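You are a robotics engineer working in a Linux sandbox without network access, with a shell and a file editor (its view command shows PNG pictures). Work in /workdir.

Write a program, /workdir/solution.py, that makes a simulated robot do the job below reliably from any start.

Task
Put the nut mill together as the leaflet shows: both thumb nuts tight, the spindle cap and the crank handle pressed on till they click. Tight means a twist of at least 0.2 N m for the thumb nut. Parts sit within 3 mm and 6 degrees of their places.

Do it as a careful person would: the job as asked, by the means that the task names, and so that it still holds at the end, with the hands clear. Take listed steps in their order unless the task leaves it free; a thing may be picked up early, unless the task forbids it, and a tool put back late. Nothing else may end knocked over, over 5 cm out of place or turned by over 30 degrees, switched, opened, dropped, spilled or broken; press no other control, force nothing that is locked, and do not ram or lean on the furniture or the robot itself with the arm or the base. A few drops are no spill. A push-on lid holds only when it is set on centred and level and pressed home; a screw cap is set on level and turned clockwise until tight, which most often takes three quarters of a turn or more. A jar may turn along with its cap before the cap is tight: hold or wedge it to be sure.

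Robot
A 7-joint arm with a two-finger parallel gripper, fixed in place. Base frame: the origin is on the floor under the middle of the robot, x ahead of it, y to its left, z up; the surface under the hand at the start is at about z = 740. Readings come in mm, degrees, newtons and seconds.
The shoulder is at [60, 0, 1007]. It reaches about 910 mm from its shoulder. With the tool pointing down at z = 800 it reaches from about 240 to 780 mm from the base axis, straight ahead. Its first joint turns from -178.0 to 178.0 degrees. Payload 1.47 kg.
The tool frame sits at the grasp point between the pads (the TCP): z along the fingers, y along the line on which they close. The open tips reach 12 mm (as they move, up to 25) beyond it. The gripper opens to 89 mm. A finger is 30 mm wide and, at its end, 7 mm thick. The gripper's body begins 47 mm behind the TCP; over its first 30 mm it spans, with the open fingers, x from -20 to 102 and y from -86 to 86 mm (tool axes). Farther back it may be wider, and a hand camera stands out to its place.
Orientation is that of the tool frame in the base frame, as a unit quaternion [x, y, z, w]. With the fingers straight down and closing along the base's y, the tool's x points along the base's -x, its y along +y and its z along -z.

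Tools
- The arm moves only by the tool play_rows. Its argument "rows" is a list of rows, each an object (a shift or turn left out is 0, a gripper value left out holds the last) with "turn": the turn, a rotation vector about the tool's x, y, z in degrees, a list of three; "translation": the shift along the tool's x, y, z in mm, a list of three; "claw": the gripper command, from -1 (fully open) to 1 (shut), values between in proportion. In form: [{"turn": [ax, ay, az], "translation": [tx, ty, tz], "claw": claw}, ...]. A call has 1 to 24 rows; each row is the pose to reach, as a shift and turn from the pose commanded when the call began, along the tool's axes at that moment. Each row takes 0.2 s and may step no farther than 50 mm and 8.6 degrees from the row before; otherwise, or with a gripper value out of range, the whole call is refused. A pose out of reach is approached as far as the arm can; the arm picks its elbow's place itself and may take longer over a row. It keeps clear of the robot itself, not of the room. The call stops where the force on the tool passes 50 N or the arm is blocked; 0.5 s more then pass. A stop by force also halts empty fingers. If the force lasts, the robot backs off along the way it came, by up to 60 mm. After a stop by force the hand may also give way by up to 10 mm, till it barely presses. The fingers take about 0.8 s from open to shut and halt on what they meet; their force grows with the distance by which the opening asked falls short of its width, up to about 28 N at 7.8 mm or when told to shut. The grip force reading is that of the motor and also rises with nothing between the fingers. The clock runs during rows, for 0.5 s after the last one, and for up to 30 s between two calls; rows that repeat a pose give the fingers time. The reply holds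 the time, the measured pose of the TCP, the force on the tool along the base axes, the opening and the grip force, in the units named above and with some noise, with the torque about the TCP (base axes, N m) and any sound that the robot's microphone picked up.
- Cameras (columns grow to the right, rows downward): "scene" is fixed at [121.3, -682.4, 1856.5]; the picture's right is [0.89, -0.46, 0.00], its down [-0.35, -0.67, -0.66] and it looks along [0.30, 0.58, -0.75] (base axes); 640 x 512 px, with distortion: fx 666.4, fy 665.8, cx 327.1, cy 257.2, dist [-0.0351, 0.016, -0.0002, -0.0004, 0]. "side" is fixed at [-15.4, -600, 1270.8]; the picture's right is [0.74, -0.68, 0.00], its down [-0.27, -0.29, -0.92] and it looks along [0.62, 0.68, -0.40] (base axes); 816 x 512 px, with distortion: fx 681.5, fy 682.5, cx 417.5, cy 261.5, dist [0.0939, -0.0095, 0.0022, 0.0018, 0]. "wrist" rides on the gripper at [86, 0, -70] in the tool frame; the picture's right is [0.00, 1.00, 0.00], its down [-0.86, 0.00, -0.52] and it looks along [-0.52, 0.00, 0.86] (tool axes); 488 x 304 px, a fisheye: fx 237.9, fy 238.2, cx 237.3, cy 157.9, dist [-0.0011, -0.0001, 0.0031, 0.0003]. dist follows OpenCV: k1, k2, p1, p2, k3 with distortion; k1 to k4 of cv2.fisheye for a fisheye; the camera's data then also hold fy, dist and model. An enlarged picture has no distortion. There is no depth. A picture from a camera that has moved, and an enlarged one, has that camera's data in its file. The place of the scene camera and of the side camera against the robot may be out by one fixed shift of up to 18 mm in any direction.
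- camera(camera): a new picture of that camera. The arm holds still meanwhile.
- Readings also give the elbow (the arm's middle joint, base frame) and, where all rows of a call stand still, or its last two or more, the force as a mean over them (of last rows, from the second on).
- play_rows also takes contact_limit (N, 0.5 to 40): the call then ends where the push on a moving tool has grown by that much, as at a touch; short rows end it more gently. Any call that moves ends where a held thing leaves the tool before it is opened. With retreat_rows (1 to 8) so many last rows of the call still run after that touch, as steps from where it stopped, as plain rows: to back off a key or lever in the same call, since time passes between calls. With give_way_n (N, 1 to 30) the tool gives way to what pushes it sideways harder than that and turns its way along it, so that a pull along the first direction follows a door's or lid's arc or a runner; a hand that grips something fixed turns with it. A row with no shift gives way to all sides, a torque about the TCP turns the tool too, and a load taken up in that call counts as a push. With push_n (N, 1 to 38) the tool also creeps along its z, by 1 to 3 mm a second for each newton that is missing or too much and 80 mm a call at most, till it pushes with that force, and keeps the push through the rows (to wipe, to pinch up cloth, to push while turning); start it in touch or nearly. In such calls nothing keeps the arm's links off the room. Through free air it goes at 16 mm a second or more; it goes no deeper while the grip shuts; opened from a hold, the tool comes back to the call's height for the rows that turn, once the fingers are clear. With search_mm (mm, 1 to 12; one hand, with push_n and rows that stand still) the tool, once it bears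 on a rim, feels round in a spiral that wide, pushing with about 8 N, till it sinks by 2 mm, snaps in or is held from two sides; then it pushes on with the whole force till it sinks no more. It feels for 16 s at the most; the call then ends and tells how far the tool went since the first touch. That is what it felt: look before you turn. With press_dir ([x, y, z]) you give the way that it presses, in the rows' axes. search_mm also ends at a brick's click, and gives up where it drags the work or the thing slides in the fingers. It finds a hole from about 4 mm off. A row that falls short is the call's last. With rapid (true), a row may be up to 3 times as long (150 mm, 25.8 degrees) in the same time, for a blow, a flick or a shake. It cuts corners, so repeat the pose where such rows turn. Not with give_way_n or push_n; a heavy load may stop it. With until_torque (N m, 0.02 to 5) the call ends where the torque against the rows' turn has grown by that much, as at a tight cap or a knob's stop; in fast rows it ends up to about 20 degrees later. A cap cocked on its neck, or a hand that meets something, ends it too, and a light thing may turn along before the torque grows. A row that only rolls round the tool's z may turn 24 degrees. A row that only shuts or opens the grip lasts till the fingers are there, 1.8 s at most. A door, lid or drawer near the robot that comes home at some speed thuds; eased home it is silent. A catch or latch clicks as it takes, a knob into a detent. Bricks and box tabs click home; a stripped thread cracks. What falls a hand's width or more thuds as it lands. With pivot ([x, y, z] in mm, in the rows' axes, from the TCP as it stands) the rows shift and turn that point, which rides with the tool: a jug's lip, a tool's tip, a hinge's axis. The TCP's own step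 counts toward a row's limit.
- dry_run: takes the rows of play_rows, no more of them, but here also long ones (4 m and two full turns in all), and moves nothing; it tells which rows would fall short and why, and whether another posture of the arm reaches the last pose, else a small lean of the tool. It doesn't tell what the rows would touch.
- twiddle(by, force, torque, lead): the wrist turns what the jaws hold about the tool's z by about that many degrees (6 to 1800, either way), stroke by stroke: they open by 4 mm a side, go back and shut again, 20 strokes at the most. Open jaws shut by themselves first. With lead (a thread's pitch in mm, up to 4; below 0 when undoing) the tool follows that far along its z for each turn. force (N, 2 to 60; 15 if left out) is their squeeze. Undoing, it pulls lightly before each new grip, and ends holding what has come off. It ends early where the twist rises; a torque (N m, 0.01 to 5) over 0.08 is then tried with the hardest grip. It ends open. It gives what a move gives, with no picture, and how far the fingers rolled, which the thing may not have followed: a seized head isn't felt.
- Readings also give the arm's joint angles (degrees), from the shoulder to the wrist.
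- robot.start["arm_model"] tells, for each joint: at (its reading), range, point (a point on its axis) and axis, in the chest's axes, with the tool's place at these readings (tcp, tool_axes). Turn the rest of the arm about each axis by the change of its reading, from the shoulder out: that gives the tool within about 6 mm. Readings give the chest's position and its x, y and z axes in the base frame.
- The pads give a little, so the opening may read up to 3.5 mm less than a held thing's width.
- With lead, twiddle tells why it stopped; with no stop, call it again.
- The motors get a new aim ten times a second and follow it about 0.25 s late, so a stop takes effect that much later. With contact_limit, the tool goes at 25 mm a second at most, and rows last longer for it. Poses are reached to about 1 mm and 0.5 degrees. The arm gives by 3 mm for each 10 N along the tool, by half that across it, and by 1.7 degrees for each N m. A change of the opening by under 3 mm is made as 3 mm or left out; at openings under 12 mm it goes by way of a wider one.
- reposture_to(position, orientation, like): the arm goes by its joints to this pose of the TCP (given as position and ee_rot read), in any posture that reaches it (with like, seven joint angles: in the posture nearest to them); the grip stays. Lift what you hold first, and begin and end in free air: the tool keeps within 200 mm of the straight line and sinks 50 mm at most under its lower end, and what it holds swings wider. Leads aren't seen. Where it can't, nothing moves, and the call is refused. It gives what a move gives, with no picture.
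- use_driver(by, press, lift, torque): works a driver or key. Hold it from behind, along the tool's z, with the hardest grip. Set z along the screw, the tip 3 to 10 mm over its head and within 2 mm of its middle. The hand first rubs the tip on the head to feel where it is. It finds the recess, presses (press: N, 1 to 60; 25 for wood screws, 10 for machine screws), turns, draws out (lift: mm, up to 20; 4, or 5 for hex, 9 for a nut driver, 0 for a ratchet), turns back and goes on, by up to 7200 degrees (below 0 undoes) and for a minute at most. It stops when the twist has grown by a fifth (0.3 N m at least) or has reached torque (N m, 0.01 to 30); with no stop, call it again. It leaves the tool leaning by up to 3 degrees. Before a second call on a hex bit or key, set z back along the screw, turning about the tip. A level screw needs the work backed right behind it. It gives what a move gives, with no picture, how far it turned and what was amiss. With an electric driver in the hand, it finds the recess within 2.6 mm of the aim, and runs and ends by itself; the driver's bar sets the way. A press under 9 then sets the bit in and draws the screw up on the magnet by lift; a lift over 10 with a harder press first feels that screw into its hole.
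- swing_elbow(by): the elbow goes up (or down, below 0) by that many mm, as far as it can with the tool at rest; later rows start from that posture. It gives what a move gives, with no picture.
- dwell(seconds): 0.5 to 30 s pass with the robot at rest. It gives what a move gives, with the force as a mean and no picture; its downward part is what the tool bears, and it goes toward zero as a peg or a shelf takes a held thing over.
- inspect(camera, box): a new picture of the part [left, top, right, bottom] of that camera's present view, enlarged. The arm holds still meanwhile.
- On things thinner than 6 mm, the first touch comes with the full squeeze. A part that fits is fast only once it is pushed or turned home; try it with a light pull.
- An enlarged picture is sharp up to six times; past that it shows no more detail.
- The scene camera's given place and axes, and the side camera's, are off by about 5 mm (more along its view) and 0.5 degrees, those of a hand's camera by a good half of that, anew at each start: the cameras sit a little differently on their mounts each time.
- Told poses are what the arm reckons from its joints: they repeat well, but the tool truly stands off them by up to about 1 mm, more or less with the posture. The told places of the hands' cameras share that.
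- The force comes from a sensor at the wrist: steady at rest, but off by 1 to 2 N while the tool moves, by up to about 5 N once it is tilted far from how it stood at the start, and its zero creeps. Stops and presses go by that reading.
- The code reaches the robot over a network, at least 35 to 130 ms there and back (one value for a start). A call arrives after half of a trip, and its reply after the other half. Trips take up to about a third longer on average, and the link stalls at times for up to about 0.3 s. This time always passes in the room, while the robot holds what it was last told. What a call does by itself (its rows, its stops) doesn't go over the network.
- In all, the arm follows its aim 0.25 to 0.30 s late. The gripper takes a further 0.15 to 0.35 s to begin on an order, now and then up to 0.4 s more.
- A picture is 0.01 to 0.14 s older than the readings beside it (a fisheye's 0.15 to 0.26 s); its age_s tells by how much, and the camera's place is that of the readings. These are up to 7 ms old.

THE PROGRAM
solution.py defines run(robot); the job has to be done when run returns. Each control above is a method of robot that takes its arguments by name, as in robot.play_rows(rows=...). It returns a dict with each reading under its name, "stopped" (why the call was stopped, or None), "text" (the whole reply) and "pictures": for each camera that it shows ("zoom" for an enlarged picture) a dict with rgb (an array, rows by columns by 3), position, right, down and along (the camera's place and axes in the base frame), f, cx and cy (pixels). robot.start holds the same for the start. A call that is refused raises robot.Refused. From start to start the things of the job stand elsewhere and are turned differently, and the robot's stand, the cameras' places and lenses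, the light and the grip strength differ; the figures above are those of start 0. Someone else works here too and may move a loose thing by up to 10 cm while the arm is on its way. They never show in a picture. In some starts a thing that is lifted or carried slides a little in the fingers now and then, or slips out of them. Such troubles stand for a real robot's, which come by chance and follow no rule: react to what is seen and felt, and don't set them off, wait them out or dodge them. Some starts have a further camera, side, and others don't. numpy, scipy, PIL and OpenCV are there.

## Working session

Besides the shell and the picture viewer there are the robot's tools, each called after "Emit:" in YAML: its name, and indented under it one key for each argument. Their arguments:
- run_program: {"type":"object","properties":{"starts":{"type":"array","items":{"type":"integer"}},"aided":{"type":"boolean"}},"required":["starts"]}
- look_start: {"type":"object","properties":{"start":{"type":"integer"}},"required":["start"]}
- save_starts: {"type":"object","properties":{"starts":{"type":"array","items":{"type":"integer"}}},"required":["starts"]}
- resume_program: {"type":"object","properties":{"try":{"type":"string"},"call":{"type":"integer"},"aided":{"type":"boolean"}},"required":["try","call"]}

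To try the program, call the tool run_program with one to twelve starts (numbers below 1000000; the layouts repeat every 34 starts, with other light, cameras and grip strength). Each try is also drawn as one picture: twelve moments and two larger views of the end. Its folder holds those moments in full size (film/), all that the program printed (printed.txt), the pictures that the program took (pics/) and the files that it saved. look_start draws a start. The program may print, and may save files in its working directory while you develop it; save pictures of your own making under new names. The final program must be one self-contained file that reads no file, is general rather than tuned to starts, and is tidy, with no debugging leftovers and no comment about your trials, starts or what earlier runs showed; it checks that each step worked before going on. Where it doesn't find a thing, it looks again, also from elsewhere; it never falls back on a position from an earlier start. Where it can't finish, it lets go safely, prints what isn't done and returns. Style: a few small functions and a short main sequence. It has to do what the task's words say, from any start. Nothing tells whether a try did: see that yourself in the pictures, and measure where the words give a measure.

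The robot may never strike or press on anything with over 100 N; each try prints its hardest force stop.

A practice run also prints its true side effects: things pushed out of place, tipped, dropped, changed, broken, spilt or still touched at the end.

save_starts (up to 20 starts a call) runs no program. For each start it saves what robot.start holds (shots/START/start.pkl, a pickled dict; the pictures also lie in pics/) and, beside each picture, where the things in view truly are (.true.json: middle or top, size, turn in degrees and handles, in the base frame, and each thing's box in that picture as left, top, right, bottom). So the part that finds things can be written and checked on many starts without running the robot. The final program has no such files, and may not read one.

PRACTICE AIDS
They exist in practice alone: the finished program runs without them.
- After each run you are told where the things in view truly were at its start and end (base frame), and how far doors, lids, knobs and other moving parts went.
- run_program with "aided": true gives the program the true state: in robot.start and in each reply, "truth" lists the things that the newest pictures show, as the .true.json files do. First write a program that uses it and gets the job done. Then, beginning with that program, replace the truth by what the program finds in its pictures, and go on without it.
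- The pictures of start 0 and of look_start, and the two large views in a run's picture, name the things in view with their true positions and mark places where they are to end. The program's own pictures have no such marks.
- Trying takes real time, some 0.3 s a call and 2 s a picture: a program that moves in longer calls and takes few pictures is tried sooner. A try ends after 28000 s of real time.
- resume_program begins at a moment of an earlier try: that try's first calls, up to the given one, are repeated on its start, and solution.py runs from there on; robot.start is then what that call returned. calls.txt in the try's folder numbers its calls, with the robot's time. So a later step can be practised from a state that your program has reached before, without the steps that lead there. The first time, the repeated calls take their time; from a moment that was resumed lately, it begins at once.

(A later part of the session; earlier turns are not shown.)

```bash
cd /workdir && cat src/a_geom.py src/b_shapes.py src/d_hand.py
```

```text
"""Puts the nut mill together, guided by edge models of its parts in the wrist camera."""
import collections
import contextlib
import functools
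import itertools

import cv2
import numpy as np
from scipy.spatial import ConvexHull
from scipy.spatial.transform import Rotation

TABLE = 740.0
UP = np.array([0.0, 0.0, 1.0])


# ---------------------------------------------------------------- poses (4 x 4; mm, degrees)

def frame(position=(0, 0, 0), turn=(0, 0, 0)):
    pose = np.eye(4)
    pose[:3, :3] = Rotation.from_rotvec(turn, degrees=True).as_matrix()
    pose[:3, 3] = position
    return pose


def flat(x=0.0, y=0.0, z=0.0, yaw=0.0):
    return frame((x, y, z), (0, 0, yaw))


def above(pose, height):
    return frame(height * UP) @ pose


def inv(pose):
    return np.linalg.inv(pose)


def apply(pose, points):
    return np.asarray(points, float) @ pose[:3, :3].T + pose[:3, 3]


def turn_of(pose):
    return Rotation.from_matrix(pose[:3, :3]).as_rotvec(degrees=True)


def yaw_of(pose):
    return np.degrees(np.arctan2(pose[1, 0], pose[0, 0]))


def tilt_of(pose):
    return np.degrees(np.arccos(np.clip(pose[2, 2], -1, 1)))


def bearing(point):
    return np.degrees(np.arctan2(point[1], point[0]))


def wrap(angle, period=360):
    return (angle + period / 2) % period - period / 2


def norm(vectors):
    return np.linalg.norm(vectors, axis=-1)


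def hand_pose(position, heading, lean=0.0):
    """Fingers down, camera side towards heading and raised by lean."""
    return flat(*position, heading) @ frame(turn=(0, -lean, 0)) @ frame(turn=(180, 0, 0))


# ---------------------------------------------------------------- shapes

class Shape:
    """Convex pieces that hide and obstruct, with the edges and outlines that a camera sees of them."""

    def __init__(self):
        self.hulls, self.cones = [], []
        self.edges = np.zeros((0, 6))
        self.skin = np.zeros((0, 3))
        self.tags = []  # dev

    def line(self, a, b):
        a, b = np.array(a, float), np.array(b, float)
        n = max(2, int(norm(b - a) / 2.5))
        points = a + np.outer((np.arange(n) + 0.5) / n, b - a)
        self.edges = np.r_[self.edges, np.c_[points, np.tile((b - a) / norm(b - a), (n, 1))]]
        self.tags += [('line', tuple(a.tolist()), tuple(b.tolist()))] * n  # dev
        return self

    def circle(self, radius, z, x=0.0, y=0.0):
        angle = np.linspace(0, 2 * np.pi, int(np.clip(4 * radius, 20, 80)), endpoint=False)
        c, s, o = np.cos(angle), np.sin(angle), 0 * angle
        self.edges = np.r_[self.edges, np.c_[x + radius * c, y + radius * s, z + o, -s, c, o]]
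        self.tags += [('circle', radius, z, x, y)] * len(c)  # dev
        return self

    def solid(self, corners):
        self.hulls.append(np.unique(ConvexHull(corners).equations.round(5), axis=0))
        return self

    def lump(self, corners):
        """A convex piece whose edges are not looked for."""
        for a, b in itertools.combinations(np.array(corners, float), 2):
            self.skin = np.r_[self.skin, np.linspace(a, b, int(norm(b - a) / 25) + 2)]
        return self.solid(corners)

    def box(self, xs, ys, zs, drawn=True):
        corners = np.array(list(itertools.product(xs, ys, zs)), float)
        for a, b in itertools.combinations(corners, 2):
            if np.count_nonzero(a != b) == 1:
                self.skin = np.r_[self.skin, np.linspace(a, b, int(norm(b - a) / 5) + 2)]
                if drawn:
                    self.line(a, b)
        return self.solid(corners)

    def lathe(self, profile, x=0.0, y=0.0):
        """A convex body of revolution from (radius, z) pairs."""
        angle = np.linspace(0, 2 * np.pi, 16, endpoint=False)

        def ring(r, z):
            return np.c_[x + r * np.cos(angle), y + r * np.sin(angle), z + 0 * angle]

        for low, high in zip(profile, profile[1:]):
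            if high[1] - low[1] > 3:
                self.cones.append((x, y, *low, *high))
            for r, z in np.linspace(low, high, int((high[1] - low[1]) / 6) + 2):
                self.skin = np.r_[self.skin, ring(r, z)[::1 if r > 7 else 4]]
        return self.solid(np.concatenate([ring(*p) for p in profile]))

    def turned(self, profile, x=0.0, y=0.0):
        for radius, z in profile:
            self.circle(radius, z, x, y)
        return self.lathe(profile, x, y)

    def tube(self, radius, height, bore, chamfer=0.8):
        self.circle(bore + chamfer, 0.5).circle(bore + chamfer, height)
        return self.turned([(radius, 0.5), (radius, height - chamfer), (radius - chamfer, height)])

    def add(self, other, pose):
        """Joins an upright shape on."""
        self.hulls += [planes @ inv(pose) for planes in other.hulls]
        self.edges = np.r_[self.edges, np.c_[apply(pose, other.edges[:, :3]), other.edges[:, 3:] @ pose[:3, :3].T]]
        self.skin = np.r_[self.skin, apply(pose, other.skin)]
        self.tags += other.tags  # dev
        for x, y, r0, z0, r1, z1 in other.cones:
            x, y, rise = apply(pose, (x, y, 0))
            self.cones.append((x, y, r0, z0 + rise, r1, z1 + rise))
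        return self

    @property
    def top(self):
        return self.skin[:, 2].max()

    def outline(self, eye):
        """Edge points with tangents, including the flanks of round pieces as seen from eye."""
        rows = [self.edges]
        self.cone_tags = []  # dev
        for x, y, r0, z0, r1, z1 in self.cones:
            slope = (r1 - r0) / (z1 - z0)
            cosine = (r0 + slope * (eye[2] - z0)) / (np.hypot(eye[0] - x, eye[1] - y) + 1e-9)
            for side in (-1, 1) if abs(cosine) < 0.9 else ():
                angle = np.arctan2(eye[1] - y, eye[0] - x) + side * np.arccos(cosine)
                along = np.array([slope * np.cos(angle), slope * np.sin(angle), 1])
                foot = np.array([x + r0 * np.cos(angle), y + r0 * np.sin(angle), z0])
                n = int(np.clip((z1 - z0) / 1.5, 3, 30))
                points = foot + np.outer((np.arange(n) + 0.5) / n * (z1 - z0), along)
                rows.append(np.c_[points, np.tile(along / norm(along), (n, 1))])
                self.cone_tags += [('cone', x, y, r0, z0, r1, z1)] * n  # dev
        return np.concatenate(rows)

    def hides(self, points, eye, margin):
        """Which points lie behind the shape, grown by margin, as seen from eye."""
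        hidden = np.zeros(len(points), bool)
        for planes in self.hulls:
            start = points @ planes[:, :3].T + planes[:, 3] - margin
            rate = (eye - points) @ planes[:, :3].T + 1e-9
            cross = -start / rate
            enter = np.where(rate < 0, cross, 0).max(1).clip(0)
            hidden |= enter < np.where(rate > 0, cross, 1).min(1).clip(None, 1)
        return hidden

    def distance(self, points):
        return np.min([(points @ h[:, :3].T + h[:, 3]).max(1) for h in self.hulls], 0)


def tip_reach(opening):
    """How far the finger tips stand beyond the TCP."""
    return np.sqrt(55 ** 2 - (opening / 2 - 9.5) ** 2) - 29.5


@functools.lru_cache(None)
def gripper_shape(opening, with_camera=True):
    shape, tip, pad = Shape(), tip_reach(opening), opening / 2
    knuckle = (53 + 0.73 * pad, tip - 66 - 0.3 * pad)
    for side in (-1, 1):
        for half, outline in (
                (16, [(pad, tip), (pad + 7.5, tip), (pad + 7.5, tip - 40), (pad, tip - 40)]),
                (9, [(pad + 7, tip - 8), (pad + 14, tip - 8), (pad + 14, tip - 40), (pad + 7, tip - 40)]),
                (16, [(pad + 2, tip - 39), (pad + 17, tip - 39), (pad + 17, tip - 50), (min(12, pad + 2), -50), (38, -50)]),
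                (9, [(pad + 17, tip - 42), (pad + 34, tip - 60), knuckle, (knuckle[0], knuckle[1] - 12), (45, -98), (38, -50)])):
            shape.lump([(x, side * y, z) for x in (-half, half) for y, z in outline])
    shape.lump([(x * half, y, z) for half, z in ((22, -47), (38, -140), (38, -230)) for x in (-1, 1) for y in (-51, 51)])
    if with_camera:
        shape.box((-57, -30), (-17, 17), (-121, -79), False).box((74, 111), (-15, 15), (-104, -64), False)
        shape.lump([(x, y, z) for x, z in ((35, -130), (35, -112), (85, -85), (85, -100)) for y in (-6, 6)])
    return shape


def leaflet_shape():
    shape, slope = Shape(), np.array([0, 0.5, 0.866])
    for up in (4, 12.5, 100, 188):
        shape.line(up * slope - (201, 0, 0), up * slope + (201, 0, 0))
    for x in (-210.5, -201, -120.8, -40.3, 40.3, 120.8, 201, 210.5):
        shape.line(12 * slope + (x, 0, 0), 188 * slope + (x, 0, 0))
    shape.skin = np.array([up * slope + (x, 0, 0) for x in (-211, 211) for up in range(0, 311, 10)])
    return shape.solid(np.r_[shape.skin, [(-211, 155, 0), (211, 155, 0)]])


STUD, STUD_TOP, WALL_TOP, FLOOR = 50.0, 170.0, 64.0, 10.0


def base_shape():
    shape = Shape().box((-66, 66), (-66, 66), (0, FLOOR)).box((-42, 42), (46.6, 57.3), (FLOOR, WALL_TOP))
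    for side in (-1, 1):
        shape.box((side * 42, side * 58), (-52, 57.3), (FLOOR, WALL_TOP))
        shape.turned([(3.9, WALL_TOP), (3.9, STUD_TOP - 1.4), (2.9, STUD_TOP)], side * STUD)
    return shape


def cup_shape():
    shape = Shape().box((-40, 40), (-46, 46), (0, 48)).box((-9, 9), (-68, -46), (16, 32), False)
    corners = [(-36, -42, 48), (36, -42, 48), (36, 42, 48), (-36, 42, 48)]
    for a, b in zip(corners, corners[1:] + corners[:1]):
        shape.line(a, b)
    return shape


def deck_shape():
    shape = Shape().box((-58, 58), (-52, 52), (0, 6)).circle(4.8, 6, -STUD).circle(4.8, 6, STUD)
    return shape.circle(23.3, 21).turned([(27, 6), (27, 20.2), (26.2, 21)])


def bridge_shape():
    return Shape().box((-64, 64), (-14, 14), (0, 8)).circle(5.6, 8).circle(4.8, 8, -STUD).circle(4.8, 8, STUD)


PIN, IN_STAND = 64.0, 7.0


def crank_shape():
    shape = Shape().tube(10.5, 15.5, 5.4).box((10, 75.5), (-7, 7), (0, 6.5))
    return shape.turned([(3.9, 6.5), (3.9, 32), (2.9, 33)], PIN)


def spindle_shape():
    shape = Shape().lathe([(4, 0), (4, 6)]).turned([(14.5, 6), (14.5, 10), (8, 34)])
    return shape.turned([(5, 34), (5, 130.5), (3.5, 132)])


def stand_shape():
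    return Shape().turned([(22, 0), (22, 13)])


def tip_shape(radius, face, chamfer):
    return Shape().circle(radius, -chamfer).circle(face, 0).lathe([(radius, -20), (radius, -chamfer), (face, 0)])


SHAPES = {
    "base": base_shape(), "cup": cup_shape(), "deck": deck_shape(), "bridge": bridge_shape(),
    "leaflet": leaflet_shape(), "crank": crank_shape(), "spindle": spindle_shape(),
    "stand": stand_shape(), "spindle in stand": spindle_shape().add(stand_shape(), flat(z=-IN_STAND)),
    "knob": Shape().lathe([(3.5, 0), (3.5, 11)]).turned([(3.5, 11), (8, 15), (8, 21.5)]),
    "stud tip": tip_shape(3.9, 2.9, 1.4), "spindle tip": tip_shape(5, 3.5, 1.5), "pin tip": tip_shape(3.9, 2.9, 1.1),
    "burr ring": Shape().tube(22, 28, 16, 1.2),
    "auger": Shape().circle(6.3, 32).turned([(9.4, 1), (9.5, 32)]),
    "hopper": Shape().circle(34.8, 52).circle(23, 0).turned([(26, 0), (26, 17)]).turned([(26, 17), (38, 37.5), (38, 52)]),
    "sleeve": Shape().tube(9.4, 74, 4.5),
    "nut": Shape().tube(13.4, 14, 4.3),
    "collar": Shape().tube(12, 12, 5.4),
    "red ring": Shape().tube(18, 11, 5.4),
    "cap": Shape().circle(11, 8.7).circle(5.2, 0.6).turned([(11, 0.6), (11, 13.5)]).lathe([(11, 13.5), (4, 18)]),
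    "handle": Shape().turned([(12.3, 0.5), (12.3, 26.1)]).circle(13.8, 32.5).circle(11.9, 39.7)
                     .lathe([(12, 27), (13.8, 32.5), (11.9, 39.7)]).lathe([(11.9, 39.7), (4, 43)]),
}
SYMMETRY = {"base": 360, "cup": 360, "crank": 360, "leaflet": 360, "deck": 180, "bridge": 180}


def on_side(height, slope=0.0):
    return frame((0, 0, TABLE + height), (0, 90 - slope, 0))


LYING = {
    "burr ring": [on_side(22)], "spindle": [on_side(15.25, -4.5)], "auger": [on_side(9.5)], "sleeve": [on_side(9.4)],
    "hopper": [on_side(24.7, 18), on_side(52, -90)], "nut": [on_side(13.4)], "collar": [on_side(12)],
    "red ring": [on_side(18)], "crank": [on_side(10.5) @ flat(yaw=yaw) for yaw in (-87, 87)],
    "cap": [on_side(11)], "handle": [on_side(12.3, 2.7)],
}


# ---------------------------------------------------------------- the arm

SHOTS = []  # dev
class Mishap(Exception):
    """Something did not go as planned."""


def require(fact, otherwise):
    if not fact:
        raise Mishap(otherwise)


class Hand:
    """Moves the tool to poses in the base frame and takes pictures with the wrist camera."""

    def __init__(self, robot):
        self.robot, self.load, self.held, self.clicked = robot, None, None, False
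        self.read(robot.start)
        self.aim = self.pose
        self.lens = robot.start["pictures"]["wrist"]
        self.mount = inv(self.pose) @ camera_pose(self.lens)

    def read(self, reply):
        self.reply = reply
        self.pose = frame(reply["position"], Rotation.from_quat(reply["ee_rot"]).as_rotvec(degrees=True))
        self.opening, self.joints = reply["gripper_width"], reply["joint angles"]
        self.force = np.array(reply.get("mean force", reply["contact_force"]))
        self.clicked |= "snap" in reply["text"]
        if self.load:
            self.load.pose = self.pose @ self.held
        if extra(self): log("      >", [x[:150] for x in extra(self)], self.force, self.opening)  # dev
        return reply["stopped"]

    def do(self, control, **arguments):
        try:
            return self.read(getattr(self.robot, control)(**arguments))
        except self.robot.Refused as refusal:
            raise Mishap(f"the robot refuses: {refusal}") from None

    def follow(self, poses, opening=None, **options):
        """Plays the poses as rows; returns why the arm stopped, if it did."""
        for first in range(0, len(poses), 24):
            steps = inv(self.aim) @ np.array(poses[first:first + 24])
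            rows = [{"translation": s[:3, 3].tolist(), "turn": turn_of(s).tolist()} for s in steps]
            if opening is not None:
                rows[0]["claw"] = float(np.clip(1 - opening / 44.5, -1, 1))
            stopped = self.do("play_rows", rows=rows, **options)
            self.aim = self.pose if stopped else self.aim @ steps[-1]
            if self.load and (self.opening < self.least or "left the tool" in str(stopped)):
                self.load = None
                raise Mishap("the part has slipped out of the fingers")
            if stopped:
                return stopped
        return None

    def travel(self, poses, opening=None):
        """A move through free air that ends at rest."""
        stopped = self.follow(poses + poses[-1:] * 2, opening)
        require(not stopped, stopped)
        if norm(self.pose[:3, 3] - self.aim[:3, 3]) > 8:
            self.aim = self.pose
            raise Mishap("the arm does not get there")

    def line(self, goal, step=30, opening=None):
        self.travel(straight(self.aim, goal, step), opening)

    def rise(self, height):
        """Goes up until the TCP is that high over the table, gently at first."""
        total = TABLE + height - self.aim[2, 3]
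        if total > 1:
            heights = [h for h in (6, 14, 24, 38) if h < total] + list(np.arange(total, 38, -30)[::-1])
            self.travel([raised(self.aim, h) for h in heights or [total]])

    def swing(self, goal, opening=None):
        """Goes round the arm's column, and keeps the wrist off the end of its travel."""
        start, end = polar(self.aim), polar(goal)
        start[3] += 360 * round((-self.joints[6] - start[3]) / 360)
        change = abs(end - start)
        n = int(max(np.hypot(norm(change[1:3]), np.radians(change[0]) * max(start[1], end[1])) / 40,
                    norm([abs((end - start)[[0, 3]].sum()), change[4]]) / 7.5)) + 1
        way = [raised(hand_pose(apply(flat(yaw=azimuth), (radius, 0, z)), azimuth + roll, lean), 0)
               for azimuth, radius, z, roll, lean in np.linspace(start, end, n + 1)[1:-1]]
        self.travel([pose for leg in zip([self.aim] + way, way + [goal]) for pose in straight(*leg, 45)], opening)

    def feel(self, goal, step, limit):
        """Goes straight towards the goal; tells whether something stopped the tool."""
        stopped = self.follow(straight(self.aim, goal, step), contact_limit=limit)
        self.follow([self.aim] * 2)
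        log("      feel", bool(stopped), "left", (self.pose - goal)[:3, 3], "f", self.force, self.opening)  # dev
        return bool(stopped)

    def meets(self, goal, step, limit):
        """Like feel, but a touch counts only if it is felt again on going on slowly."""
        return self.feel(goal, step, limit) and self.feel(goal, 1, limit)

    def grasp(self, thing, grip):
        """Shuts the fingers, which centres the thing between them."""
        self.follow([self.aim], 0)
        log("   grasped", self.opening, self.force)  # dev
        require(abs(self.opening - grip.width) < 3, f"the {thing.kind} is not in the fingers")
        held = inv(self.pose) @ thing.pose
        self.load, self.held, self.least = thing, frame((0, -(held @ grip.tool)[1, 3], 0)) @ held, grip.width / 2
        self.clicked, self.taken_from = False, thing.pose
        self.pads = flat(*apply(grip.tool, (0, 0, tip_reach(grip.width) - 6)), bearing(grip.tool[:3, 1]) + 90)

    def release(self):
        self.load = None
        self.follow([self.aim], open_for(self.opening))

    def twiddle(self, **how):
        """Turns the load, which stays where it is; returns why the turning stopped, if it did."""
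        self.load = None
        stopped = self.do("twiddle", **how)
        self.aim = self.pose
        return stopped

    def bring(self, pose):
        """The tool pose that puts the load at that pose."""
        return pose @ inv(self.held)

    def untwist(self, goal):
        """Takes the goal pose in the arm's plain posture, elbow up."""
        azimuth, _, _, roll, _ = polar(goal)
        self.do("reposture_to", position=goal[:3, 3].tolist(), like=[azimuth, -5, 0, 105, 0, 70, -roll],
                orientation=Rotation.from_matrix(goal[:3, :3]).as_quat().tolist())
        self.aim = goal

    def twisted(self):
        """Whether the elbow has drifted out of the plane between shoulder and tool."""
        return abs(apply(flat(yaw=-bearing(self.pose[:3, 3])), self.reply["elbow"])[1]) > 45 or abs(self.joints[2]) > 60

    def picture(self, box):
        picture = self.robot.inspect(camera="wrist", box=[int(v) for v in box])["pictures"]["zoom"]
        SHOTS.append((self.pose, self.opening))  # dev
        return View(picture, self.pose, self.mount, self.opening)

    def look(self, thing, margin):
        """An enlarged picture of the thing and margin mm around it."""
        local = apply(inv(self.pose @ self.mount), thing.skin)
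        off_axis = norm(local[:, :2]) + 1e-9
        pixels = local[:, :2] * (np.arctan2(off_axis, local[:, 2]) / off_axis * self.lens["f"])[:, None]
        pixels += self.lens["cx"], self.lens["cy"]
        pad = max(margin * self.lens["f"] / norm(local).min(), 12)
        size = np.array(self.lens["rgb"].shape[1::-1])
        return self.picture([*np.clip(pixels.min(0) - pad, 0, size - 40), *np.clip(pixels.max(0) + pad, 40, size)])


def straight(start, goal, step=30):
    shift, turn = goal[:3, 3] - start[:3, 3], turn_of(inv(start) @ goal)
    n = int(max(norm(shift) / step, norm(turn) / 8)) + 1
    return [frame(shift * k / n) @ start @ frame(turn=turn * k / n) for k in range(1, n + 1)]


def polar(pose):
    """Azimuth, radius, height, roll against the arm's plane and lean of a tool pose."""
    azimuth, heading = bearing(pose[:3, 3]), bearing(pose[:3, 1]) + 90
    return np.array([azimuth, norm(pose[:2, 3]), pose[2, 3], wrap(heading - azimuth), np.degrees(np.arcsin(pose[2, 0]))])
```

```bash
cd /workdir && cat src/c_fit.py src/e_find.py
```

```text
# ---------------------------------------------------------------- measuring in pictures

class Thing:
    def __init__(self, kind, pose, shape=None):
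        self.kind, self.pose, self.shape = kind, pose, shape or SHAPES[kind]

    @property
    def place(self):
        return self.pose[:3, 3]

    @property
    def skin(self):
        return apply(self.pose, self.shape.skin)

    @property
    def middle(self):
        return (self.skin.min(0) + self.skin.max(0)) / 2

    @property
    def lying(self):
        return tilt_of(self.pose) > 45

    @property
    def oriented(self):
        """Whether it matters how the thing is turned on the table."""
        return abs(self.pose[2, 2]) < 0.7 or self.kind in SYMMETRY

    @property
    def upended(self):
        """The pose in which its two ends have changed places."""
        return self.pose @ frame(self.shape.top * UP, (180, 0, 0))

    @property
    def level(self):
        """A level frame at the thing's middle, relative to the thing."""
        return inv(self.pose) @ flat(*self.middle)


def camera_pose(picture):
    pose = np.eye(4)
    axes = np.array([picture["right"], picture["down"], picture["along"]]).T
    pose[:3, :3] = Rotation.from_matrix(axes).as_matrix()
    pose[:3, 3] = picture["position"]
    return pose


def edge_field(image, blur):
    """Edge direction as a doubled angle, of length near 1 on any clear edge."""
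    gx, gy = (cv2.Sobel(image, -1, *order, scale=1 / 8) for order in ((1, 0), (0, 1)))
    xx, yy, xy = (cv2.transform(product, np.ones((1, 3))) for product in (gx * gx, gy * gy, gx * gy))
    field = np.dstack([xx - yy, 2 * xy]) / (xx + yy + 0.035 ** 2)[..., None]
    return cv2.GaussianBlur(field, (0, 0), blur)


def sample(image, pixels):
    grid = pixels.reshape(len(pixels), -1, 2).astype(np.float32)
    values = cv2.remap(image, grid, None, cv2.INTER_LINEAR, borderMode=cv2.BORDER_REPLICATE)
    return values.reshape(*pixels.shape[:-1], -1)


class View:
    """An enlarged wrist picture. mount is the camera's pose on the tool, shared by all views."""

    def __init__(self, picture, tool, mount, opening):
        self.tool, self.mount, self.fingers = tool, mount, gripper_shape(round(opening), False)
        self.focal, self.centre = picture["f"], np.array([picture["cx"], picture["cy"]])
        self.image = cv2.GaussianBlur(np.log(picture["rgb"].astype(np.float32) + 20), (0, 0), 0.75)

    @property
    def camera(self):
        return self.tool @ self.mount

    def pixels(self, points):
        local = cv2.transform(np.reshape(points, (-1, 1, 3)), inv(self.camera)[:3]).reshape(np.shape(points))
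        scale = self.focal / local[..., 2].clip(1)
        return np.stack([local[..., 0] * scale + self.centre[0], local[..., 1] * scale + self.centre[1]], -1)

    def scale(self, point):
        """Pixels per mm at that point."""
        return self.focal / max(apply(inv(self.camera), point)[2], 1)

    def inside(self, pixels):
        u, v = pixels[..., 0], pixels[..., 1]
        return (u > 3) & (v > 3) & (u < self.image.shape[1] - 4) & (v < self.image.shape[0] - 4)

    def sees(self, points, others=()):
        seen = self.inside(self.pixels(points))
        for shape, pose in [(self.fingers, self.tool)] + [(t.shape, t.pose) for t in others]:
            back = inv(pose)
            seen[seen] = ~shape.hides(apply(back, points[seen]), apply(back, self.camera[:3, 3]), 1.0)
        return seen

    def edges(self, thing, others=()):
        """The thing's visible edge points and tangents, in its own frame."""
        eye = apply(inv(thing.pose), self.camera[:3, 3])
        rows = thing.shape.outline(eye)
        tags = np.array(thing.shape.tags + thing.shape.cone_tags + [None], object)[:-1]  # dev
        keep = ~thing.shape.hides(rows[:, :3], eye, -0.25)
        if thing.lying and thing.kind in ("spindle", "hopper", "handle", "cap"):  # from the side, only flanks and ends show
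            keep &= (abs(rows[:, 5]) > 0.3) | (rows[:, 2] < 7.5) | (rows[:, 2] > thing.shape.top - 2)
        keep &= self.sees(apply(thing.pose, rows[:, :3]), [t for t in others if t is not thing])
        self.tags = tags[keep]  # dev
        return rows[keep]

    def normals(self, pose, rows):
        pixels = self.pixels(apply(pose, rows[:, :3]))
        along = self.pixels(apply(pose, rows[:, :3] + 0.1 * rows[:, 3:])) - pixels
        return pixels, along[:, ::-1] * (1, -1) / (norm(along)[:, None] + 1e-9)

    def gaps(self, pixels, normals, reach):
        """Signed distance along each normal to the best picture edge within reach, and its weight."""
        steps = np.arange(-np.ceil(reach) - 1.5, np.ceil(reach) + 2, 0.5)
        line = pixels[:, None] + steps[:, None] * normals[:, None]
        along = (normals[:, ::-1] * (1, -1))[:, None]
        profile = sum(sample(self.image, line + k * along) for k in (-1.5, 0, 1.5)) / 3
        slope = norm(profile[:, 2:] - profile[:, :-2])
        left, mid, right = slope[:, :-2], slope[:, 1:-1], slope[:, 2:]
        offsets = steps[2:-2] + 0.25 * (left - right) / np.minimum(left + right - 2 * mid, -1e-9)
        worth = (mid >= left) * (mid > right) * mid ** 2 / (mid ** 2 + 0.03 ** 2)
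        pick = np.arange(len(pixels)), (worth * mid ** 0.3 * np.exp(-(steps[2:-2] / reach) ** 2)).argmax(1)
        return offsets[pick] * (worth[pick] > 0), worth[pick]


def twist_rows(points, directions):
    """How a shift and turn (degrees) of the points moves them along the directions."""
    return np.c_[directions, np.radians(np.cross(points, directions))]


ON_TABLE = (30, 30, 1e-3, 1e-4, 1e-4, 30)


def refine(things, views, others=(), slack=ON_TABLE, reaches=(2, 1.2, 0.8, 0.5, 0.4), calibrate=False, pivot=np.eye(4)):
    """Fits the things' poses, and if asked the camera mount, to the picture edges.

    slack is how far each shift and turn of the pivot is expected to be off. Returns the share of edge points met."""
    spread = np.r_[(5, 5, 5, 1, 1, 1) if calibrate else [1e-5] * 6, np.tile(slack, len(things))]
    total = np.zeros(len(spread))
    for reach in reaches:
        matrix, vector, met, seen = np.diag(spread ** -2.0), -total * spread ** -2.0, 0, 0
        for view, (k, thing) in itertools.product(views, enumerate(things)):
            rows = view.edges(thing, others)
            if len(rows) < 8:
                continue
            pixels, normals = view.normals(thing.pose, rows)
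            width = max(reach * view.scale(thing.place), 1.5)
            gaps, worth = view.gaps(pixels, normals, width)
            into = inv(view.camera) @ thing.pose
            local = apply(into, rows[:, :3])
            pull = np.c_[normals, -(normals * local[:, :2]).sum(1) / local[:, 2]] * view.focal / local[:, 2:]
            slopes = np.zeros((len(rows), len(spread)))
            slopes[:, :6] = -twist_rows(local, pull)
            slopes[:, 6 * k + 6:6 * k + 12] = twist_rows(apply(inv(pivot), rows[:, :3]), pull @ (into @ pivot)[:3, :3])
            weight = worth / (1 + (2 * gaps / width) ** 2) / width ** 2
            matrix += slopes.T @ (slopes * weight[:, None])
            vector += slopes.T @ (gaps * weight)
            met, seen = met + (worth * (abs(gaps) < width)).sum(), seen + len(rows)
        step = np.linalg.solve(matrix, vector)
        total += step
        views[0].mount[:] = views[0].mount @ frame(step[:3], step[3:6])
        for thing, change in zip(things, step[6:].reshape(-1, 6)):
            thing.pose = thing.pose @ pivot @ frame(change[:3], change[3:]) @ inv(pivot)
    return met / max(seen, 30)


def snap(thing, views, shifts, others=(), blur=1.0, pivot=np.eye(4)):
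    """Moves the thing by the best of the shifts of the pivot; returns how well its edges then agree."""
    score, count, shifts = np.zeros(len(shifts)), 0, pivot @ shifts @ inv(pivot)
    for view in views:
        rows = view.edges(thing, others)
        rows = rows[::len(rows) // 250 + 1]
        if len(rows) < 8:
            continue
        poses = thing.pose @ shifts
        pixels = view.pixels(rows[:, :3] @ poses[:, :3, :3].transpose(0, 2, 1) + poses[:, None, :3, 3])
        (left, top), (right, bottom) = (np.maximum(p, 0).astype(int) for p in (pixels.min((0, 1)) - 12, pixels.max((0, 1)) + 12))
        shrink = np.clip(1.2 / (blur * view.scale(thing.place)), 0.1, 1)
        small = cv2.resize(view.image[top:bottom, left:right], None, fx=shrink, fy=shrink, interpolation=cv2.INTER_AREA)
        found = sample(edge_field(cv2.GaussianBlur(small, (0, 0), 0.75 - shrink / 2), 0.8), (pixels - (left, top) + 0.5) * shrink - 0.5)
        nx, ny = view.normals(thing.pose, rows)[1].T
        score += found[..., 0] @ (nx * nx - ny * ny) + found[..., 1] @ (2 * nx * ny)
        count += len(rows)
    if count:
        thing.pose = thing.pose @ shifts[score.argmax()]
    return score.max() / max(count, 30 * len(views), 30)


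def lifts(heights):
    return np.array([flat(z=z) for z in heights])


def shift_grid(reach, step, yaws=(0,)):
    line = np.arange(-reach, reach + step / 2, step)
    shifts = np.repeat([flat(yaw=yaw) for yaw in yaws], len(line) ** 2, 0)
    shifts[:, :2, 3] = np.tile(list(itertools.product(line, line)), (len(yaws), 1))
    return shifts


# ---------------------------------------------------------------- finding the parts

CELL = 2.0
CELLS = np.stack(np.meshgrid(np.arange(180, 980, CELL), np.arange(-700, 700, CELL)), -1)
# Brightness, redness and blueness against the table, as logarithms; the most telling shapes come first.
COLOURS = {
    "base": (-0.5, -0.22, -0.1), "cup": (-0.41, 0.19, -0.24), "deck": (-0.32, -0.22, -0.1),
    "hopper": (-1.0, 0.44, -0.28), "bridge": (-0.4, -0.23, -0.12), "red ring": (-0.7, 0.8, -0.04),
    "nut": (-0.25, 0.23, -0.8), "collar": (-0.3, -0.35, 0.37), "burr ring": (-0.22, 0, 0),
    "spindle": (-0.24, 0.02, 0), "sleeve": (-0.83, 0, 0), "auger": (0.13, 0.02, -0.03), "crank": (-0.57, 0, 0.04),
    "handle": (-0.48, 0.22, -0.15), "cap": (-0.72, 0, 0),
}


def plane(height, cells=CELLS):
    return np.dstack([cells, np.full(cells.shape[:2], TABLE + height)])


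def at_cells(chart, points):
    return sample(chart, (np.atleast_2d(points)[:, :2] - CELLS[0, 0]) / CELL)[:, 0]


def peaks(chart, count, apart):
    """The cells with the highest values."""
    for _ in range(count):
        peak = np.unravel_index(chart.argmax(), chart.shape)
        yield peak
        chart = np.where(norm(CELLS - CELLS[peak]) < apart, -np.inf, chart)


def level_edges(views, height):
    """Picture edges gathered on a level plane. Only edges that really lie in the plane add up on it."""
    points, total, count = plane(height), np.zeros(CELLS.shape, np.float32), np.zeros(CELLS.shape[:2], np.float32)
    for view in views:
        rows, columns = np.nonzero(view.inside(view.pixels(points[::8, ::8])))
        if len(rows):
            part = tuple(slice(max(8 * k.min() - 8, 0), 8 * k.max() + 8) for k in (rows, columns))
            pixels = view.pixels(cv2.resize(points[part], None, fx=2, fy=2))
            field = edge_field(sample(view.image, pixels), 0.9) * view.inside(pixels)[..., None]
            total[part] += cv2.resize(field, None, fx=0.5, fy=0.5, interpolation=cv2.INTER_AREA)
            count[part] += view.inside(pixels[::2, ::2])
    field = np.pad(total / np.maximum(count, 1)[..., None], ((128, 128), (128, 128), (0, 0)))
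    return field.transpose(2, 0, 1).copy()


def unexplained(views, known):
    """For each cell, how strongly all pictures of it show edges that belong to no known thing."""
    cells = CELLS[::2, ::2]
    least = np.full(cells.shape[:2], np.inf, np.float32)
    for view in views:
        seen = cv2.erode(view.sees(plane(2, cells), known).astype(np.uint8), np.ones((5, 5))) > 0
        strength = cv2.GaussianBlur(norm(edge_field(view.image, 1.2)), (0, 0), 4)
        least[seen] = np.minimum(least, sample(strength, view.pixels(plane(10, cells)))[..., 0])[seen]
    return cv2.resize(np.where(np.isfinite(least), least, 0), None, fx=2, fy=2)


class Survey:
    """Pictures of the table from above, and the parts that they may show."""

    def __init__(self, views):
        self.views = views
        self.edges = functools.lru_cache(14)(functools.partial(level_edges, views))

    def match(self, rows):
        height, width = CELLS.shape[:2]
        score = np.zeros((height, width), np.float32)
        for x, y, z, tx, ty, _ in rows:
            i, j = round(y / CELL) + 128, round(x / CELL) + 128
            field = self.edges(2 * round(z / 2))[:, i:i + height, j:j + width]
            score += cv2.addWeighted(field[0], ty * ty - tx * tx, field[1], -2 * tx * ty, 0)
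        return score / len(rows)

    def standing(self, kind, shape=None, yaws=None, barred=False):
        """Yields the upright poses at which the shape's level edges are met best."""
        shape = shape or SHAPES["spindle in stand" if kind == "spindle" else kind]
        lift = -shape.skin[:, 2].min() * (kind == "spindle")
        rows = shape.outline(1e4 * UP)
        rows = rows[~shape.hides(rows[:, :3], 1e4 * UP, -0.25)] + (0, 0, lift, 0, 0, 0)
        rows = rows[(abs(rows[:, 5]) < 0.3) & ((rows[:, 2] > 3) | (kind == "cap"))]
        rows = rows[::len(rows) // 90 + 1]
        best, turn = np.full(CELLS.shape[:2], -1.0), np.zeros(CELLS.shape[:2])
        for yaw in np.arange(0, SYMMETRY.get(kind, 1), 4) if yaws is None else yaws:
            score = self.match(apply(flat(yaw=yaw), rows.reshape(-1, 2, 3)).reshape(-1, 6))
            turn[score > best], best = yaw, np.maximum(best, score)
        for peak in peaks(np.where(barred, -1, best), 4 if kind in SYMMETRY else 16, 14):
            yield Thing(kind, flat(*CELLS[peak], TABLE + lift, turn[peak]), shape)

    def lying(self, kind, known, barred):
        """Yields the poses on its side or its head in which the part best fits what is new on the table."""
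        size = norm(SHAPES[kind].skin).max()
        shifts = shift_grid(10 + 2 * round(size / 7), 2, (-7, 0, 7))
        novelty = cv2.GaussianBlur(np.where(barred, 0, unexplained(self.views, known)), (0, 0), 4)
        for peak, rest in itertools.product(peaks(novelty, 7, 20 + size / 5), LYING[kind]):
            things = [Thing(kind, flat(yaw=yaw) @ rest) for yaw in range(0, 360 if tilt_of(rest) < 135 else 1, 20)]
            things = [Thing(kind, flat(*CELLS[peak] - thing.middle[:2]) @ thing.pose) for thing in things]
            views, near = self.showing(things[0])[:3], [t for t in known if norm(t.place[:2] - CELLS[peak]) < 200]
            yield from sorted(things, key=lambda thing: -snap(thing, views, shifts, near, 1.5, thing.level))[:4]

    def showing(self, thing):
        return [view for view in self.views if view.inside(view.pixels(np.r_[thing.middle[:2], TABLE + 15]))]

    def lacks(self, thing, others):
        """Whether the thing's place is in plain view and the thing is not there."""
        others = [t for t in others if t is not thing]
        views = [view for view in self.showing(thing) if len(view.edges(thing, others)) > 0.6 * len(view.edges(thing)) > 20]
        score = snap(Thing(thing.kind, thing.pose, thing.shape), views, shift_grid(2, 1), others, pivot=thing.level)
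        if views: log("   there?", thing.kind, len(views), float(score))  # dev
        return len(views) > 1 and score < 0.3

    def choose(self, candidates, known, blur=1.0):
        """The candidate that the pictures bear out best and that is near the known things but clear of them, or None."""
        best, most = None, -np.inf
        scores = []  # dev
        for thing in candidates:
            views = self.showing(thing)
            if views and not any(overlaps(thing, other) for other in known):
                yaws = [0] if not thing.oriented else range(-6, 7, 2) if thing.lying else range(-2, 3)
                score = snap(thing, views, shift_grid(4 * blur, blur, np.multiply(yaws, blur)), known, blur, thing.level)
                score -= colour_gap(thing, views)
                scores.append((score, colour_gap(thing, views), thing))  # dev
                worth = score - max(0, min((norm(thing.middle - other.middle) for other in known), default=0) - 150) / 1500
                if score > 0.24 + 0.12 * blur and worth > most:
                    best, most = thing, worth
        log("find", best and best.kind, *["| %.2f %.2f %s %s" % (s, g, t.middle[:2].round(), round(bearing(t.pose[:3, 2])) if t.lying else "up") for s, g, t in sorted(scores, key=lambda x: -x[0])[:4]])  # dev
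        if best and best.kind == "cup":
            turn_to_knob(best, self.showing(best))
        if best and best.kind == "cap" and abs(best.pose[2, 2]) > 0.7:
            turn_to_bore(best, self.showing(best))
        return best

    def leaflet(self):
        """Its ruled lines give its plane; sliding it along them gives its ends."""
        leaflet = next(self.standing("leaflet", yaws=np.arange(-160, -40, 1.5), barred=norm(CELLS) < 550))
        snap(leaflet, self.views, shift_grid(4, 1, (-1, -0.5, 0, 0.5, 1)))
        for _ in range(2):
            score = snap(leaflet, self.views, np.array([flat(x) for x in range(-250, 251)]))
        log("leaflet", float(score), leaflet.place, yaw_of(leaflet.pose))  # dev
        return [leaflet] if score > 0.3 else []


def colour_gap(thing, views):
    """By how much the colour of the thing's lower part is wrong for its kind."""
    skin = thing.skin[thing.skin[:, 2] < TABLE + 65]
    middle, tints = (skin.min(0) + skin.max(0)) / 2, []
    around = middle + (skin - middle) * (1 + 24 / norm(skin - middle)[:, None])
    around[:, 2] = TABLE
    for view in views:
        own, table = (np.median(sample(view.image, view.pixels(p)), 0) for p in (middle + 0.8 * (skin - middle), around))
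        red, green, blue = own - table
        tints.append((green, red - green, blue - green))
    known = np.array(COLOURS[thing.kind])
    gap = np.median(tints, 0) - known
    shade = max(0, abs(gap[0]) - (0.6 if thing.lying else 0.25))
    return shade / 2 + max(0, norm(gap[1:]) - 0.06 - 0.25 * norm(known[1:]))


def overlaps(thing, other):
    def core_in(a, b):
        core = 0.6 * a.shape.skin + 0.4 * a.shape.skin.mean(0)
        return b.shape.distance(apply(inv(b.pose) @ a.pose, core)).min() < 0

    return norm(thing.place - other.place) < 300 and (core_in(thing, other) or core_in(other, thing))


def turn_to_knob(cup, views):
    """A cup looks the same from both ends but for its knob."""
    poses = [cup.pose, cup.pose @ flat(yaw=180)]
    knobs = [Thing("knob", pose @ frame((0, -46, 24), (90, 0, 0))) for pose in poses]
    body = Thing("cup", cup.pose, Shape().box((-40, 40), (-45, 45), (0, 48)))
    scores = [snap(knob, views, shift_grid(1, 1), [body]) for knob in knobs]
    log("knob", np.array(scores))  # dev
    cup.pose = poses[np.argmax(scores)]


def turn_to_bore(cap, views):
    """A cap on its head has the outline of an upright one, but a dark middle."""
    ring = np.array([apply(flat(yaw=yaw), (1, 0, 0)) for yaw in range(0, 360, 30)])
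    inner, outer = (np.median([sample(v.image, v.pixels(cap.middle + 8 * UP + r * ring)) for v in views]) for r in (2.5, 8))
    if (outer - inner > 0.5) != cap.lying:
        cap.pose = cap.upended


def calibrate(base, around, survey):
    """Fits the camera mount and the base. In views from all around, the mount's error averages out."""
    sightings = [Thing("base", base.pose) for _ in around]
    for sighting, view in zip(sightings, around):
        snap(sighting, [view], shift_grid(24, 1.5, (-3, 0, 3)), blur=2)
    base.pose = flat(*np.mean([s.place for s in sightings], 0), yaw_of(base.pose))
    around[0].mount[:3, 3] += np.mean([(base.place - s.place) @ v.tool[:3, :3] for s, v in zip(sightings, around)], 0)
    ways = [Thing("base", base.pose @ flat(yaw=yaw)) for yaw in (0, 180)]
    log("base ways", np.array([snap(Thing("base", way.pose), around, shift_grid(4, 1, np.arange(-4, 4.1))) for way in ways]))  # dev
    base.pose = max(ways, key=lambda way: snap(way, around, shift_grid(4, 1, np.arange(-4, 4.1)))).pose
    return refine([base], around + survey.showing(base), reaches=(3, 3, 2, 2, 1.2, 1.2, 0.8, 0.5, 0.5), calibrate=True)
```

```bash
cd /workdir && cat dev/common.py dev/m_full.py dev/dv.py dev/release.sh dev/build.sh dev/t_chain.py dev/sub.py
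```

```text
import pickle, json, os
from PIL import Image
np.set_printoptions(precision=2, suppress=True, linewidth=200)
NAMES={'nut mill base':'base','meal cup':'cup','mill deck':'deck','burr ring':'burr ring','burr spindle':'spindle','feed auger':'auger','copper hopper':'hopper','spacer sleeve':'sleeve','mill bridge':'bridge','blue thrust collar':'collar','red setting ring':'red ring','mill crank':'crank','thumb nut':'nut','spindle cap':'cap','handle':'handle'}
def from_truth(t):
    k=NAMES[t['name']]; off={'cup':(0,11,0),'crank':(-32.75,0,0)}.get(k,(0,0,0))
    return Thing(k,flat(t['centre'][0],t['centre'][1],t['foot_top_z'][0],t['yaw'])@frame(off))
CALLS=[0]
class Counted:
    def __init__(s,r): s.r=r; s.start=r.start; s.Refused=r.Refused
    def __getattr__(s,n):
        def f(**k):
            out=getattr(s.r,n)(**k); CALLS[0]+=1; return out
        return f
def shot(view,things,others,name):
    im=np.clip(np.exp(view.image)-20,0,255).astype(np.uint8).copy()
    for t in things:
        rows=view.edges(t,others)
        for u,v in view.pixels(apply(t.pose,rows[:,:3])) if len(rows) else (): im[int(round(v)),int(round(u))]=(255,0,255)
    Image.fromarray(im).save('o%03d_%s.png'%(CALLS[0],name.replace(' ','_')))
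def extra(h): return [l for l in h.reply['text'].split('\n') if l.split(':')[0] not in('truth','stops so far','t','position','ee_rot','contact_force','mean force','torque','gripper_width','gripper_force','joint angles','elbow','chest position','chest axes') and not l.startswith('joints allow') and 'changed by as much as was asked' not in l]
def log(*a):
    with open('log.txt','a') as f: print('[%d]'%CALLS[0],*[('%.2f'%x if isinstance(x,float) else x) for x in a],file=f)
    if a[0] in ('DONE','FAILED'): print(*a)
def versus(h,t,scene=False):
    tr=h.robot.camera(camera='scene').get('truth',[]) if scene and AIDED[0] else h.reply.get('truth',[])
    k=t.kind
    c=[x for x in tr if NAMES.get(x['name'])==k]
    if not c: return ''
    x=min(c,key=lambda x:norm(np.array(x['centre'])-t.place)); p=from_truth(x)
    if scene:
        b=[from_truth(y) for y in tr if y['name']=='nut mill base']
        return 'TRUE %s tilt %s yaw %s'%((inv(b[0].pose)@p.pose)[:3,3].round(1) if b else x['centre'],x['tilt'],wrap(x['yaw']-yaw_of(b[0].pose)).round() if b else '')
    return 'err %s t%s'%(((t.middle-x['centre']) if t.lying else (t.place-p.place)).round(1),x['tilt'])
AIDED=[False]
def save(bench,k):
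    h=bench.hand
    pickle.dump((CALLS[0],k,{a:v for a,v in h.__dict__.items() if a not in('robot','reply')},[(t.kind,t.pose,t.shape.__dict__ if t.kind=='base' else None) for t in bench.things],None,{a:v for a,v in bench.__dict__.items() if a not in ('hand','things','mill','area','stand')}),open('state%02d.pkl'%k,'wb')); log('=== step',k,'t',h.reply['t'])
def restore(robot,f):
    if isinstance(f,list): f=min(f,key=lambda x:norm(pickle.load(open(x,'rb'))[2]['pose'][:3,3]-robot.start['position']))
    CALLS[0],k,d,ts,pts,rest=pickle.load(open(f,'rb')); h=Hand.__new__(Hand); h.__dict__.update(d); h.robot=robot; h.reply=robot.start; h.load=None; old=h.pose; h.read(robot.start); h.aim=h.aim if norm(old-h.pose).max()<1 else h.pose
    b=Bench.__new__(Bench); b.failed=[]; b.__dict__.update(rest); b.hand=h; b.things=[]
    for kind,p,sd in ts:
        t=Thing(kind,p)
        if sd:
            t.shape=base_shape(); b.mill=t; h.clicked=False
            for s in STEPS[:k]: t.shape.add(SHAPES[s.kind],s.seat)
        if kind=='spindle' and k<=3 and not any(x[0]=='stand' for x in ts): t.shape=SHAPES['spindle in stand']
        b.things.append(t)
    return b,k

MEAS=[]; FINDS=[]
def note(b,t,before,score,others):
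    h=b.hand
    MEAS.append(dict(shot=len(SHOTS)-1,call=CALLS[0],kind=t.kind,before=before,after=t.pose.copy(),score=score,others=[(o.kind,o.pose.copy()) for o in others],load=h.load is t,pads=getattr(h,'pads',None),truth=h.reply.get('truth'),step=STEP[0],mount=h.mount.copy()))
STEP=[0]
RESUME=None
def run(robot):
    AIDED[0]='truth' in robot.start
    robot=Counted(robot)
    try:
        bench,first=restore(robot,RESUME) if RESUME else (Bench(Hand(robot)),0)
        for k in range(first,len(STEPS)):
            STEP[0]=k; save(bench,k); fit(bench,STEPS[k])
        log('DONE')
    except Mishap as m: log('FAILED',m)
    finally: pickle.dump((SHOTS,MEAS),open('meas.pkl','wb')); pickle.dump(FINDS,open('finds.pkl','wb'))
import sys,pickle,glob,json; sys.path.insert(0,'/workdir/dev')
from mont import *
import numpy as np
np.set_printoptions(precision=2, suppress=True, linewidth=200)
for f in sorted(glob.glob('/workdir/src/[a-y]_*.py')): exec(compile(open(f).read(),f,'exec'))
NAMES={'nut mill base':'base','meal cup':'cup','mill deck':'deck','burr ring':'burr ring','burr spindle':'spindle','feed auger':'auger','copper hopper':'hopper','spacer sleeve':'sleeve','mill bridge':'bridge','blue thrust collar':'collar','red setting ring':'red ring','mill crank':'crank','thumb nut':'nut','spindle cap':'cap','handle':'handle'}
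def from_truth(t):
    k=NAMES[t['name']]; off={'cup':(0,11,0),'crank':(-32.75,0,0)}.get(k,(0,0,0))
    return Thing(k,flat(t['centre'][0],t['centre'][1],t['foot_top_z'][0],t['yaw'])@frame(off))
def read_pose(r):
    T=np.eye(4); T[:3,:3]=Rotation.from_quat(r['ee_rot']).as_matrix(); T[:3,3]=r['position']; return T
def overlay(view,things,others=(),up=2):
    im=np.clip(np.exp(view.image)-20,0,255).astype(np.uint8); im=cv2.resize(im,None,fx=up,fy=up,interpolation=cv2.INTER_CUBIC)
    for t in things:
        rows=view.edges(t,others)
        if len(rows):
            for u,v in (view.pixels(apply(t.pose,rows[:,:3]))+0.5)*up-0.5: cv2.circle(im,(int(round(u)),int(round(v))),1,(255,0,255),-1)
    return im
def residuals(things,views,others=(),reach=0.6,show=True):
    import collections
    D=collections.defaultdict(list)
    for v in views:
        for t in things:
            rows=v.edges(t,others); tags=v.tags
            if len(rows)<4: continue
            px,n=v.normals(t.pose,rows); g,w=v.gaps(px,n,max(reach*v.scale(t.place),1.5))
            def sl(d): return ((v.pixels(apply(t.pose,rows[:,:3]+0.1*d))-px)*n).sum(1)*10
            out=np.zeros((len(rows),3))
            for i,(r,tag) in enumerate(zip(rows,tags)):
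                if tag[0]=='circle': out[i,:2]=r[:2]-tag[3:5]
                elif tag[0]=='cone': out[i,:2]=r[:2]-tag[1:3]
                elif abs(r[5])>.5: out[i,0]=np.sign(r[0])
                else:
                    out[i,:2]=np.abs([r[4],r[3]])*np.sign(r[:2])
            out/=norm(out)[:,None]+1e-9
            a,b=sl(out),sl(np.array([0,0,1.]))
            for i,tag in enumerate(tags): D[(t.kind,tag)].append((a[i],b[i],g[i],w[i],v.scale(t.place)))
    for k,l in D.items():
        a,b,g,w,s=np.array(l).T; A=np.c_[a,b]/s[:,None]; g=g/s; x=np.zeros(2)
        for it in range(8):
            W=w/(1+((g-A@x)/(0.5 if it<2 else 0.15))**2); x=np.linalg.solve(A.T@(A*W[:,None])+np.diag([.02,.05]),A.T@(g*W))
        if len(l)>=10: print(k,'n',len(l),'w %.2f'%w.mean(),'dr %.2f dz %.2f'%tuple(x),'mad %.2f'%np.median(abs(g-A@x)))
def truth(n):
    seen={}
    for f in glob.glob(f'/workdir/shots/{n%34}/pics/*.true.json'):
        for t in json.load(open(f))['things']: seen[(t['name'],tuple(t['centre']))]=t
    return [from_truth(t) for t in seen.values()]
def load(d,ids=None):
    import re
    n=int(re.search(r'start(\d+)',d).group(1))
    s=pickle.load(open(f'/workdir/shots/{n}/start.pkl','rb'))
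    told=inv(read_pose(s))@camera_pose(s['pictures']['wrist']); mount=told.copy(); V=[]
    for k,f in enumerate(sorted(glob.glob(d+'/pics/*zoom.png'))):
        if ids is not None and k not in ids: V.append(None); continue
        p=json.load(open(f[:-3]+'json')); p['rgb']=np.array(Image.open(f).convert('RGB'))
        V.append(View(p,camera_pose(p)@inv(told),mount,89))
    return n,told,mount,V
def calib(b,V,T=()):
    for v in V: pass
    snap(b,V,shift_grid(6,1,(-2,0,2)),T,blur=2)
    return refine([b],V,T,calibrate=True,reaches=(6,5,4,3,2,2,1.2,1.2,.8,.5,.5))

def load2(d):
    told,S=pickle.load(open(d+'/shots.pkl','rb')); mount=told.copy(); V=[]
    for f,(pose,op) in zip(sorted(glob.glob(d+'/pics/*zoom.png')),S):
        p=json.load(open(f[:-3]+'json')); p['rgb']=np.array(Image.open(f).convert('RGB'))
        V.append(View(p,pose,mount,op))
    return told,mount,V
def load3(d):
    S,M=pickle.load(open(d+'/meas.pkl','rb')); Z=sorted(glob.glob(d+'/pics/*zoom.png')); Z=Z[len(Z)-len(S):]
    def view(k,mount=None):
        p=json.load(open(Z[k][:-3]+'json')); p['rgb']=np.array(Image.open(Z[k]).convert('RGB'))
        return View(p,S[k][0],(M[-1]['mount'] if mount is None else mount).copy(),S[k][1])
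    return view,M
def mill_at(step,pose):
    sh=base_shape()
    for s in STEPS[:step]: sh.add(SHAPES[s.kind],s.seat)
    return Thing('base',pose,sh)
def others_of(m): return [mill_at(m['step'],p) if k=='base' else Thing(k,p) for k,p in m['others']]
def log(*a): pass
def state(f):
    _,k,d,ts,pts,rest=pickle.load(open(f,'rb')); T=[]
    for kind,p,sd in ts:
        t=Thing(kind,p)
        if sd: t.shape=Shape(); t.shape.__dict__.update(sd)
        T.append(t)
    return T,(rest if pts is None else ConvexHull(pts)),d
def scene(d,k):
    _,k,hd,ts,pts,rest=pickle.load(open(f'{d}/state{k:02d}.pkl','rb')); T=[mill_at(k,p) if sd else Thing(kind,p) for kind,p,sd in ts]
    return T,rest['outside'],rest['clutter']
def draw(T,extra=(),clutter=None,s=0.9):
    im=np.full((int(1100*s),int(800*s),3),255,np.uint8); px=lambda p:np.c_[(p[:,0]-180)*s,(550-p[:,1])*s].astype(np.int32)
    if clutter is not None:
        for u,v in px(CELLS[clutter>0]): 
            if 0<=v<len(im) and 0<=u<im.shape[1]: im[v,u]=(255,150,150)
    for t in T:
        cv2.polylines(im,[cv2.convexHull(px(t.skin))],True,(0,0,0)); cv2.putText(im,t.kind,tuple(map(int,px(t.middle[None])[0])),0,.35,(0,0,200))
    for t in extra: cv2.polylines(im,[cv2.convexHull(px(t.skin))],True,(255,0,0))
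    return im
#!/bin/bash
cd /workdir; cat src/[a-z]_*.py | grep -v '# dev$' > solution.py; bash dev/lint.sh; wc solution.py
#!/bin/bash
# build.sh main.py -> solution.py
cd /workdir; cat src/[a-y]_*.py "$@" > solution.py
from dv import *
import time
def chain(part,step,T,outside,clutter,show=True):
    mill=T[0]; out=[]
    room=Room(T,outside,clutter); seats=turns_of(step.kind,mill.pose@step.seat@flat(z=step.short))
    for _ in range(5):
        t0=time.time()
        grips=top_grips(HOLDS['nut'],(0,)) if step.kind=='nut' else None
        g=(step.kind=='spindle' or not part.lying) and plan_grip(part,seats,room,grips)
        if g: out.append('SEAT %.0f'%g.cost); return True,out
        g=plan_righting(part,seats,room); how='R'
        if not g and part.lying: g=plan_move(part,part.pose,room,lambda m:plan_righting(m,seats,room)); how='S'
        if not g: g=plan_drag(part,seats,room); how='D'
        if not g: out.append('X %.0fs'%(time.time()-t0)); return False,out
        out.append('%s c%.0f w%d %.0fs'%(how,g.cost,g.width,time.time()-t0)+(' %s -> %s'%(polar(part.pose@g.tool).round(),polar(g.goal@g.tool).round()) if show else ''))
        part=Thing(part.kind,g.goal)
        if part.kind in('hopper','handle','cap','nut') and 45<tilt_of(part.pose)<135:
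            m=part.middle; part=Thing(part.kind,flat(yaw=bearing(part.pose[:3,2]))@LYING[part.kind][0]); part.pose=flat(*(m-part.middle)[:2])@part.pose
    return False,out
if __name__=='__main__':
  for d,k in (('runs/023_start39',13),('runs/023_start44',7)):
    T,o,c=scene(d,k); F=pickle.load(open(d+'/finds.pkl','rb')); step=STEPS[k]
    part=next(t for t in T if t.kind==step.kind); T.remove(part); part.pose=F[-1][5]
    print(part.kind,part.middle,tilt_of(part.pose)); print(*chain(part,step,T,o,c)[1],sep='\n')
def sub(f,*pairs):
    s=open(f).read()
    for a,b in pairs:
        assert a in s,(f,a)
        s=s.replace(a,b)
    open(f,'w').write(s)
```

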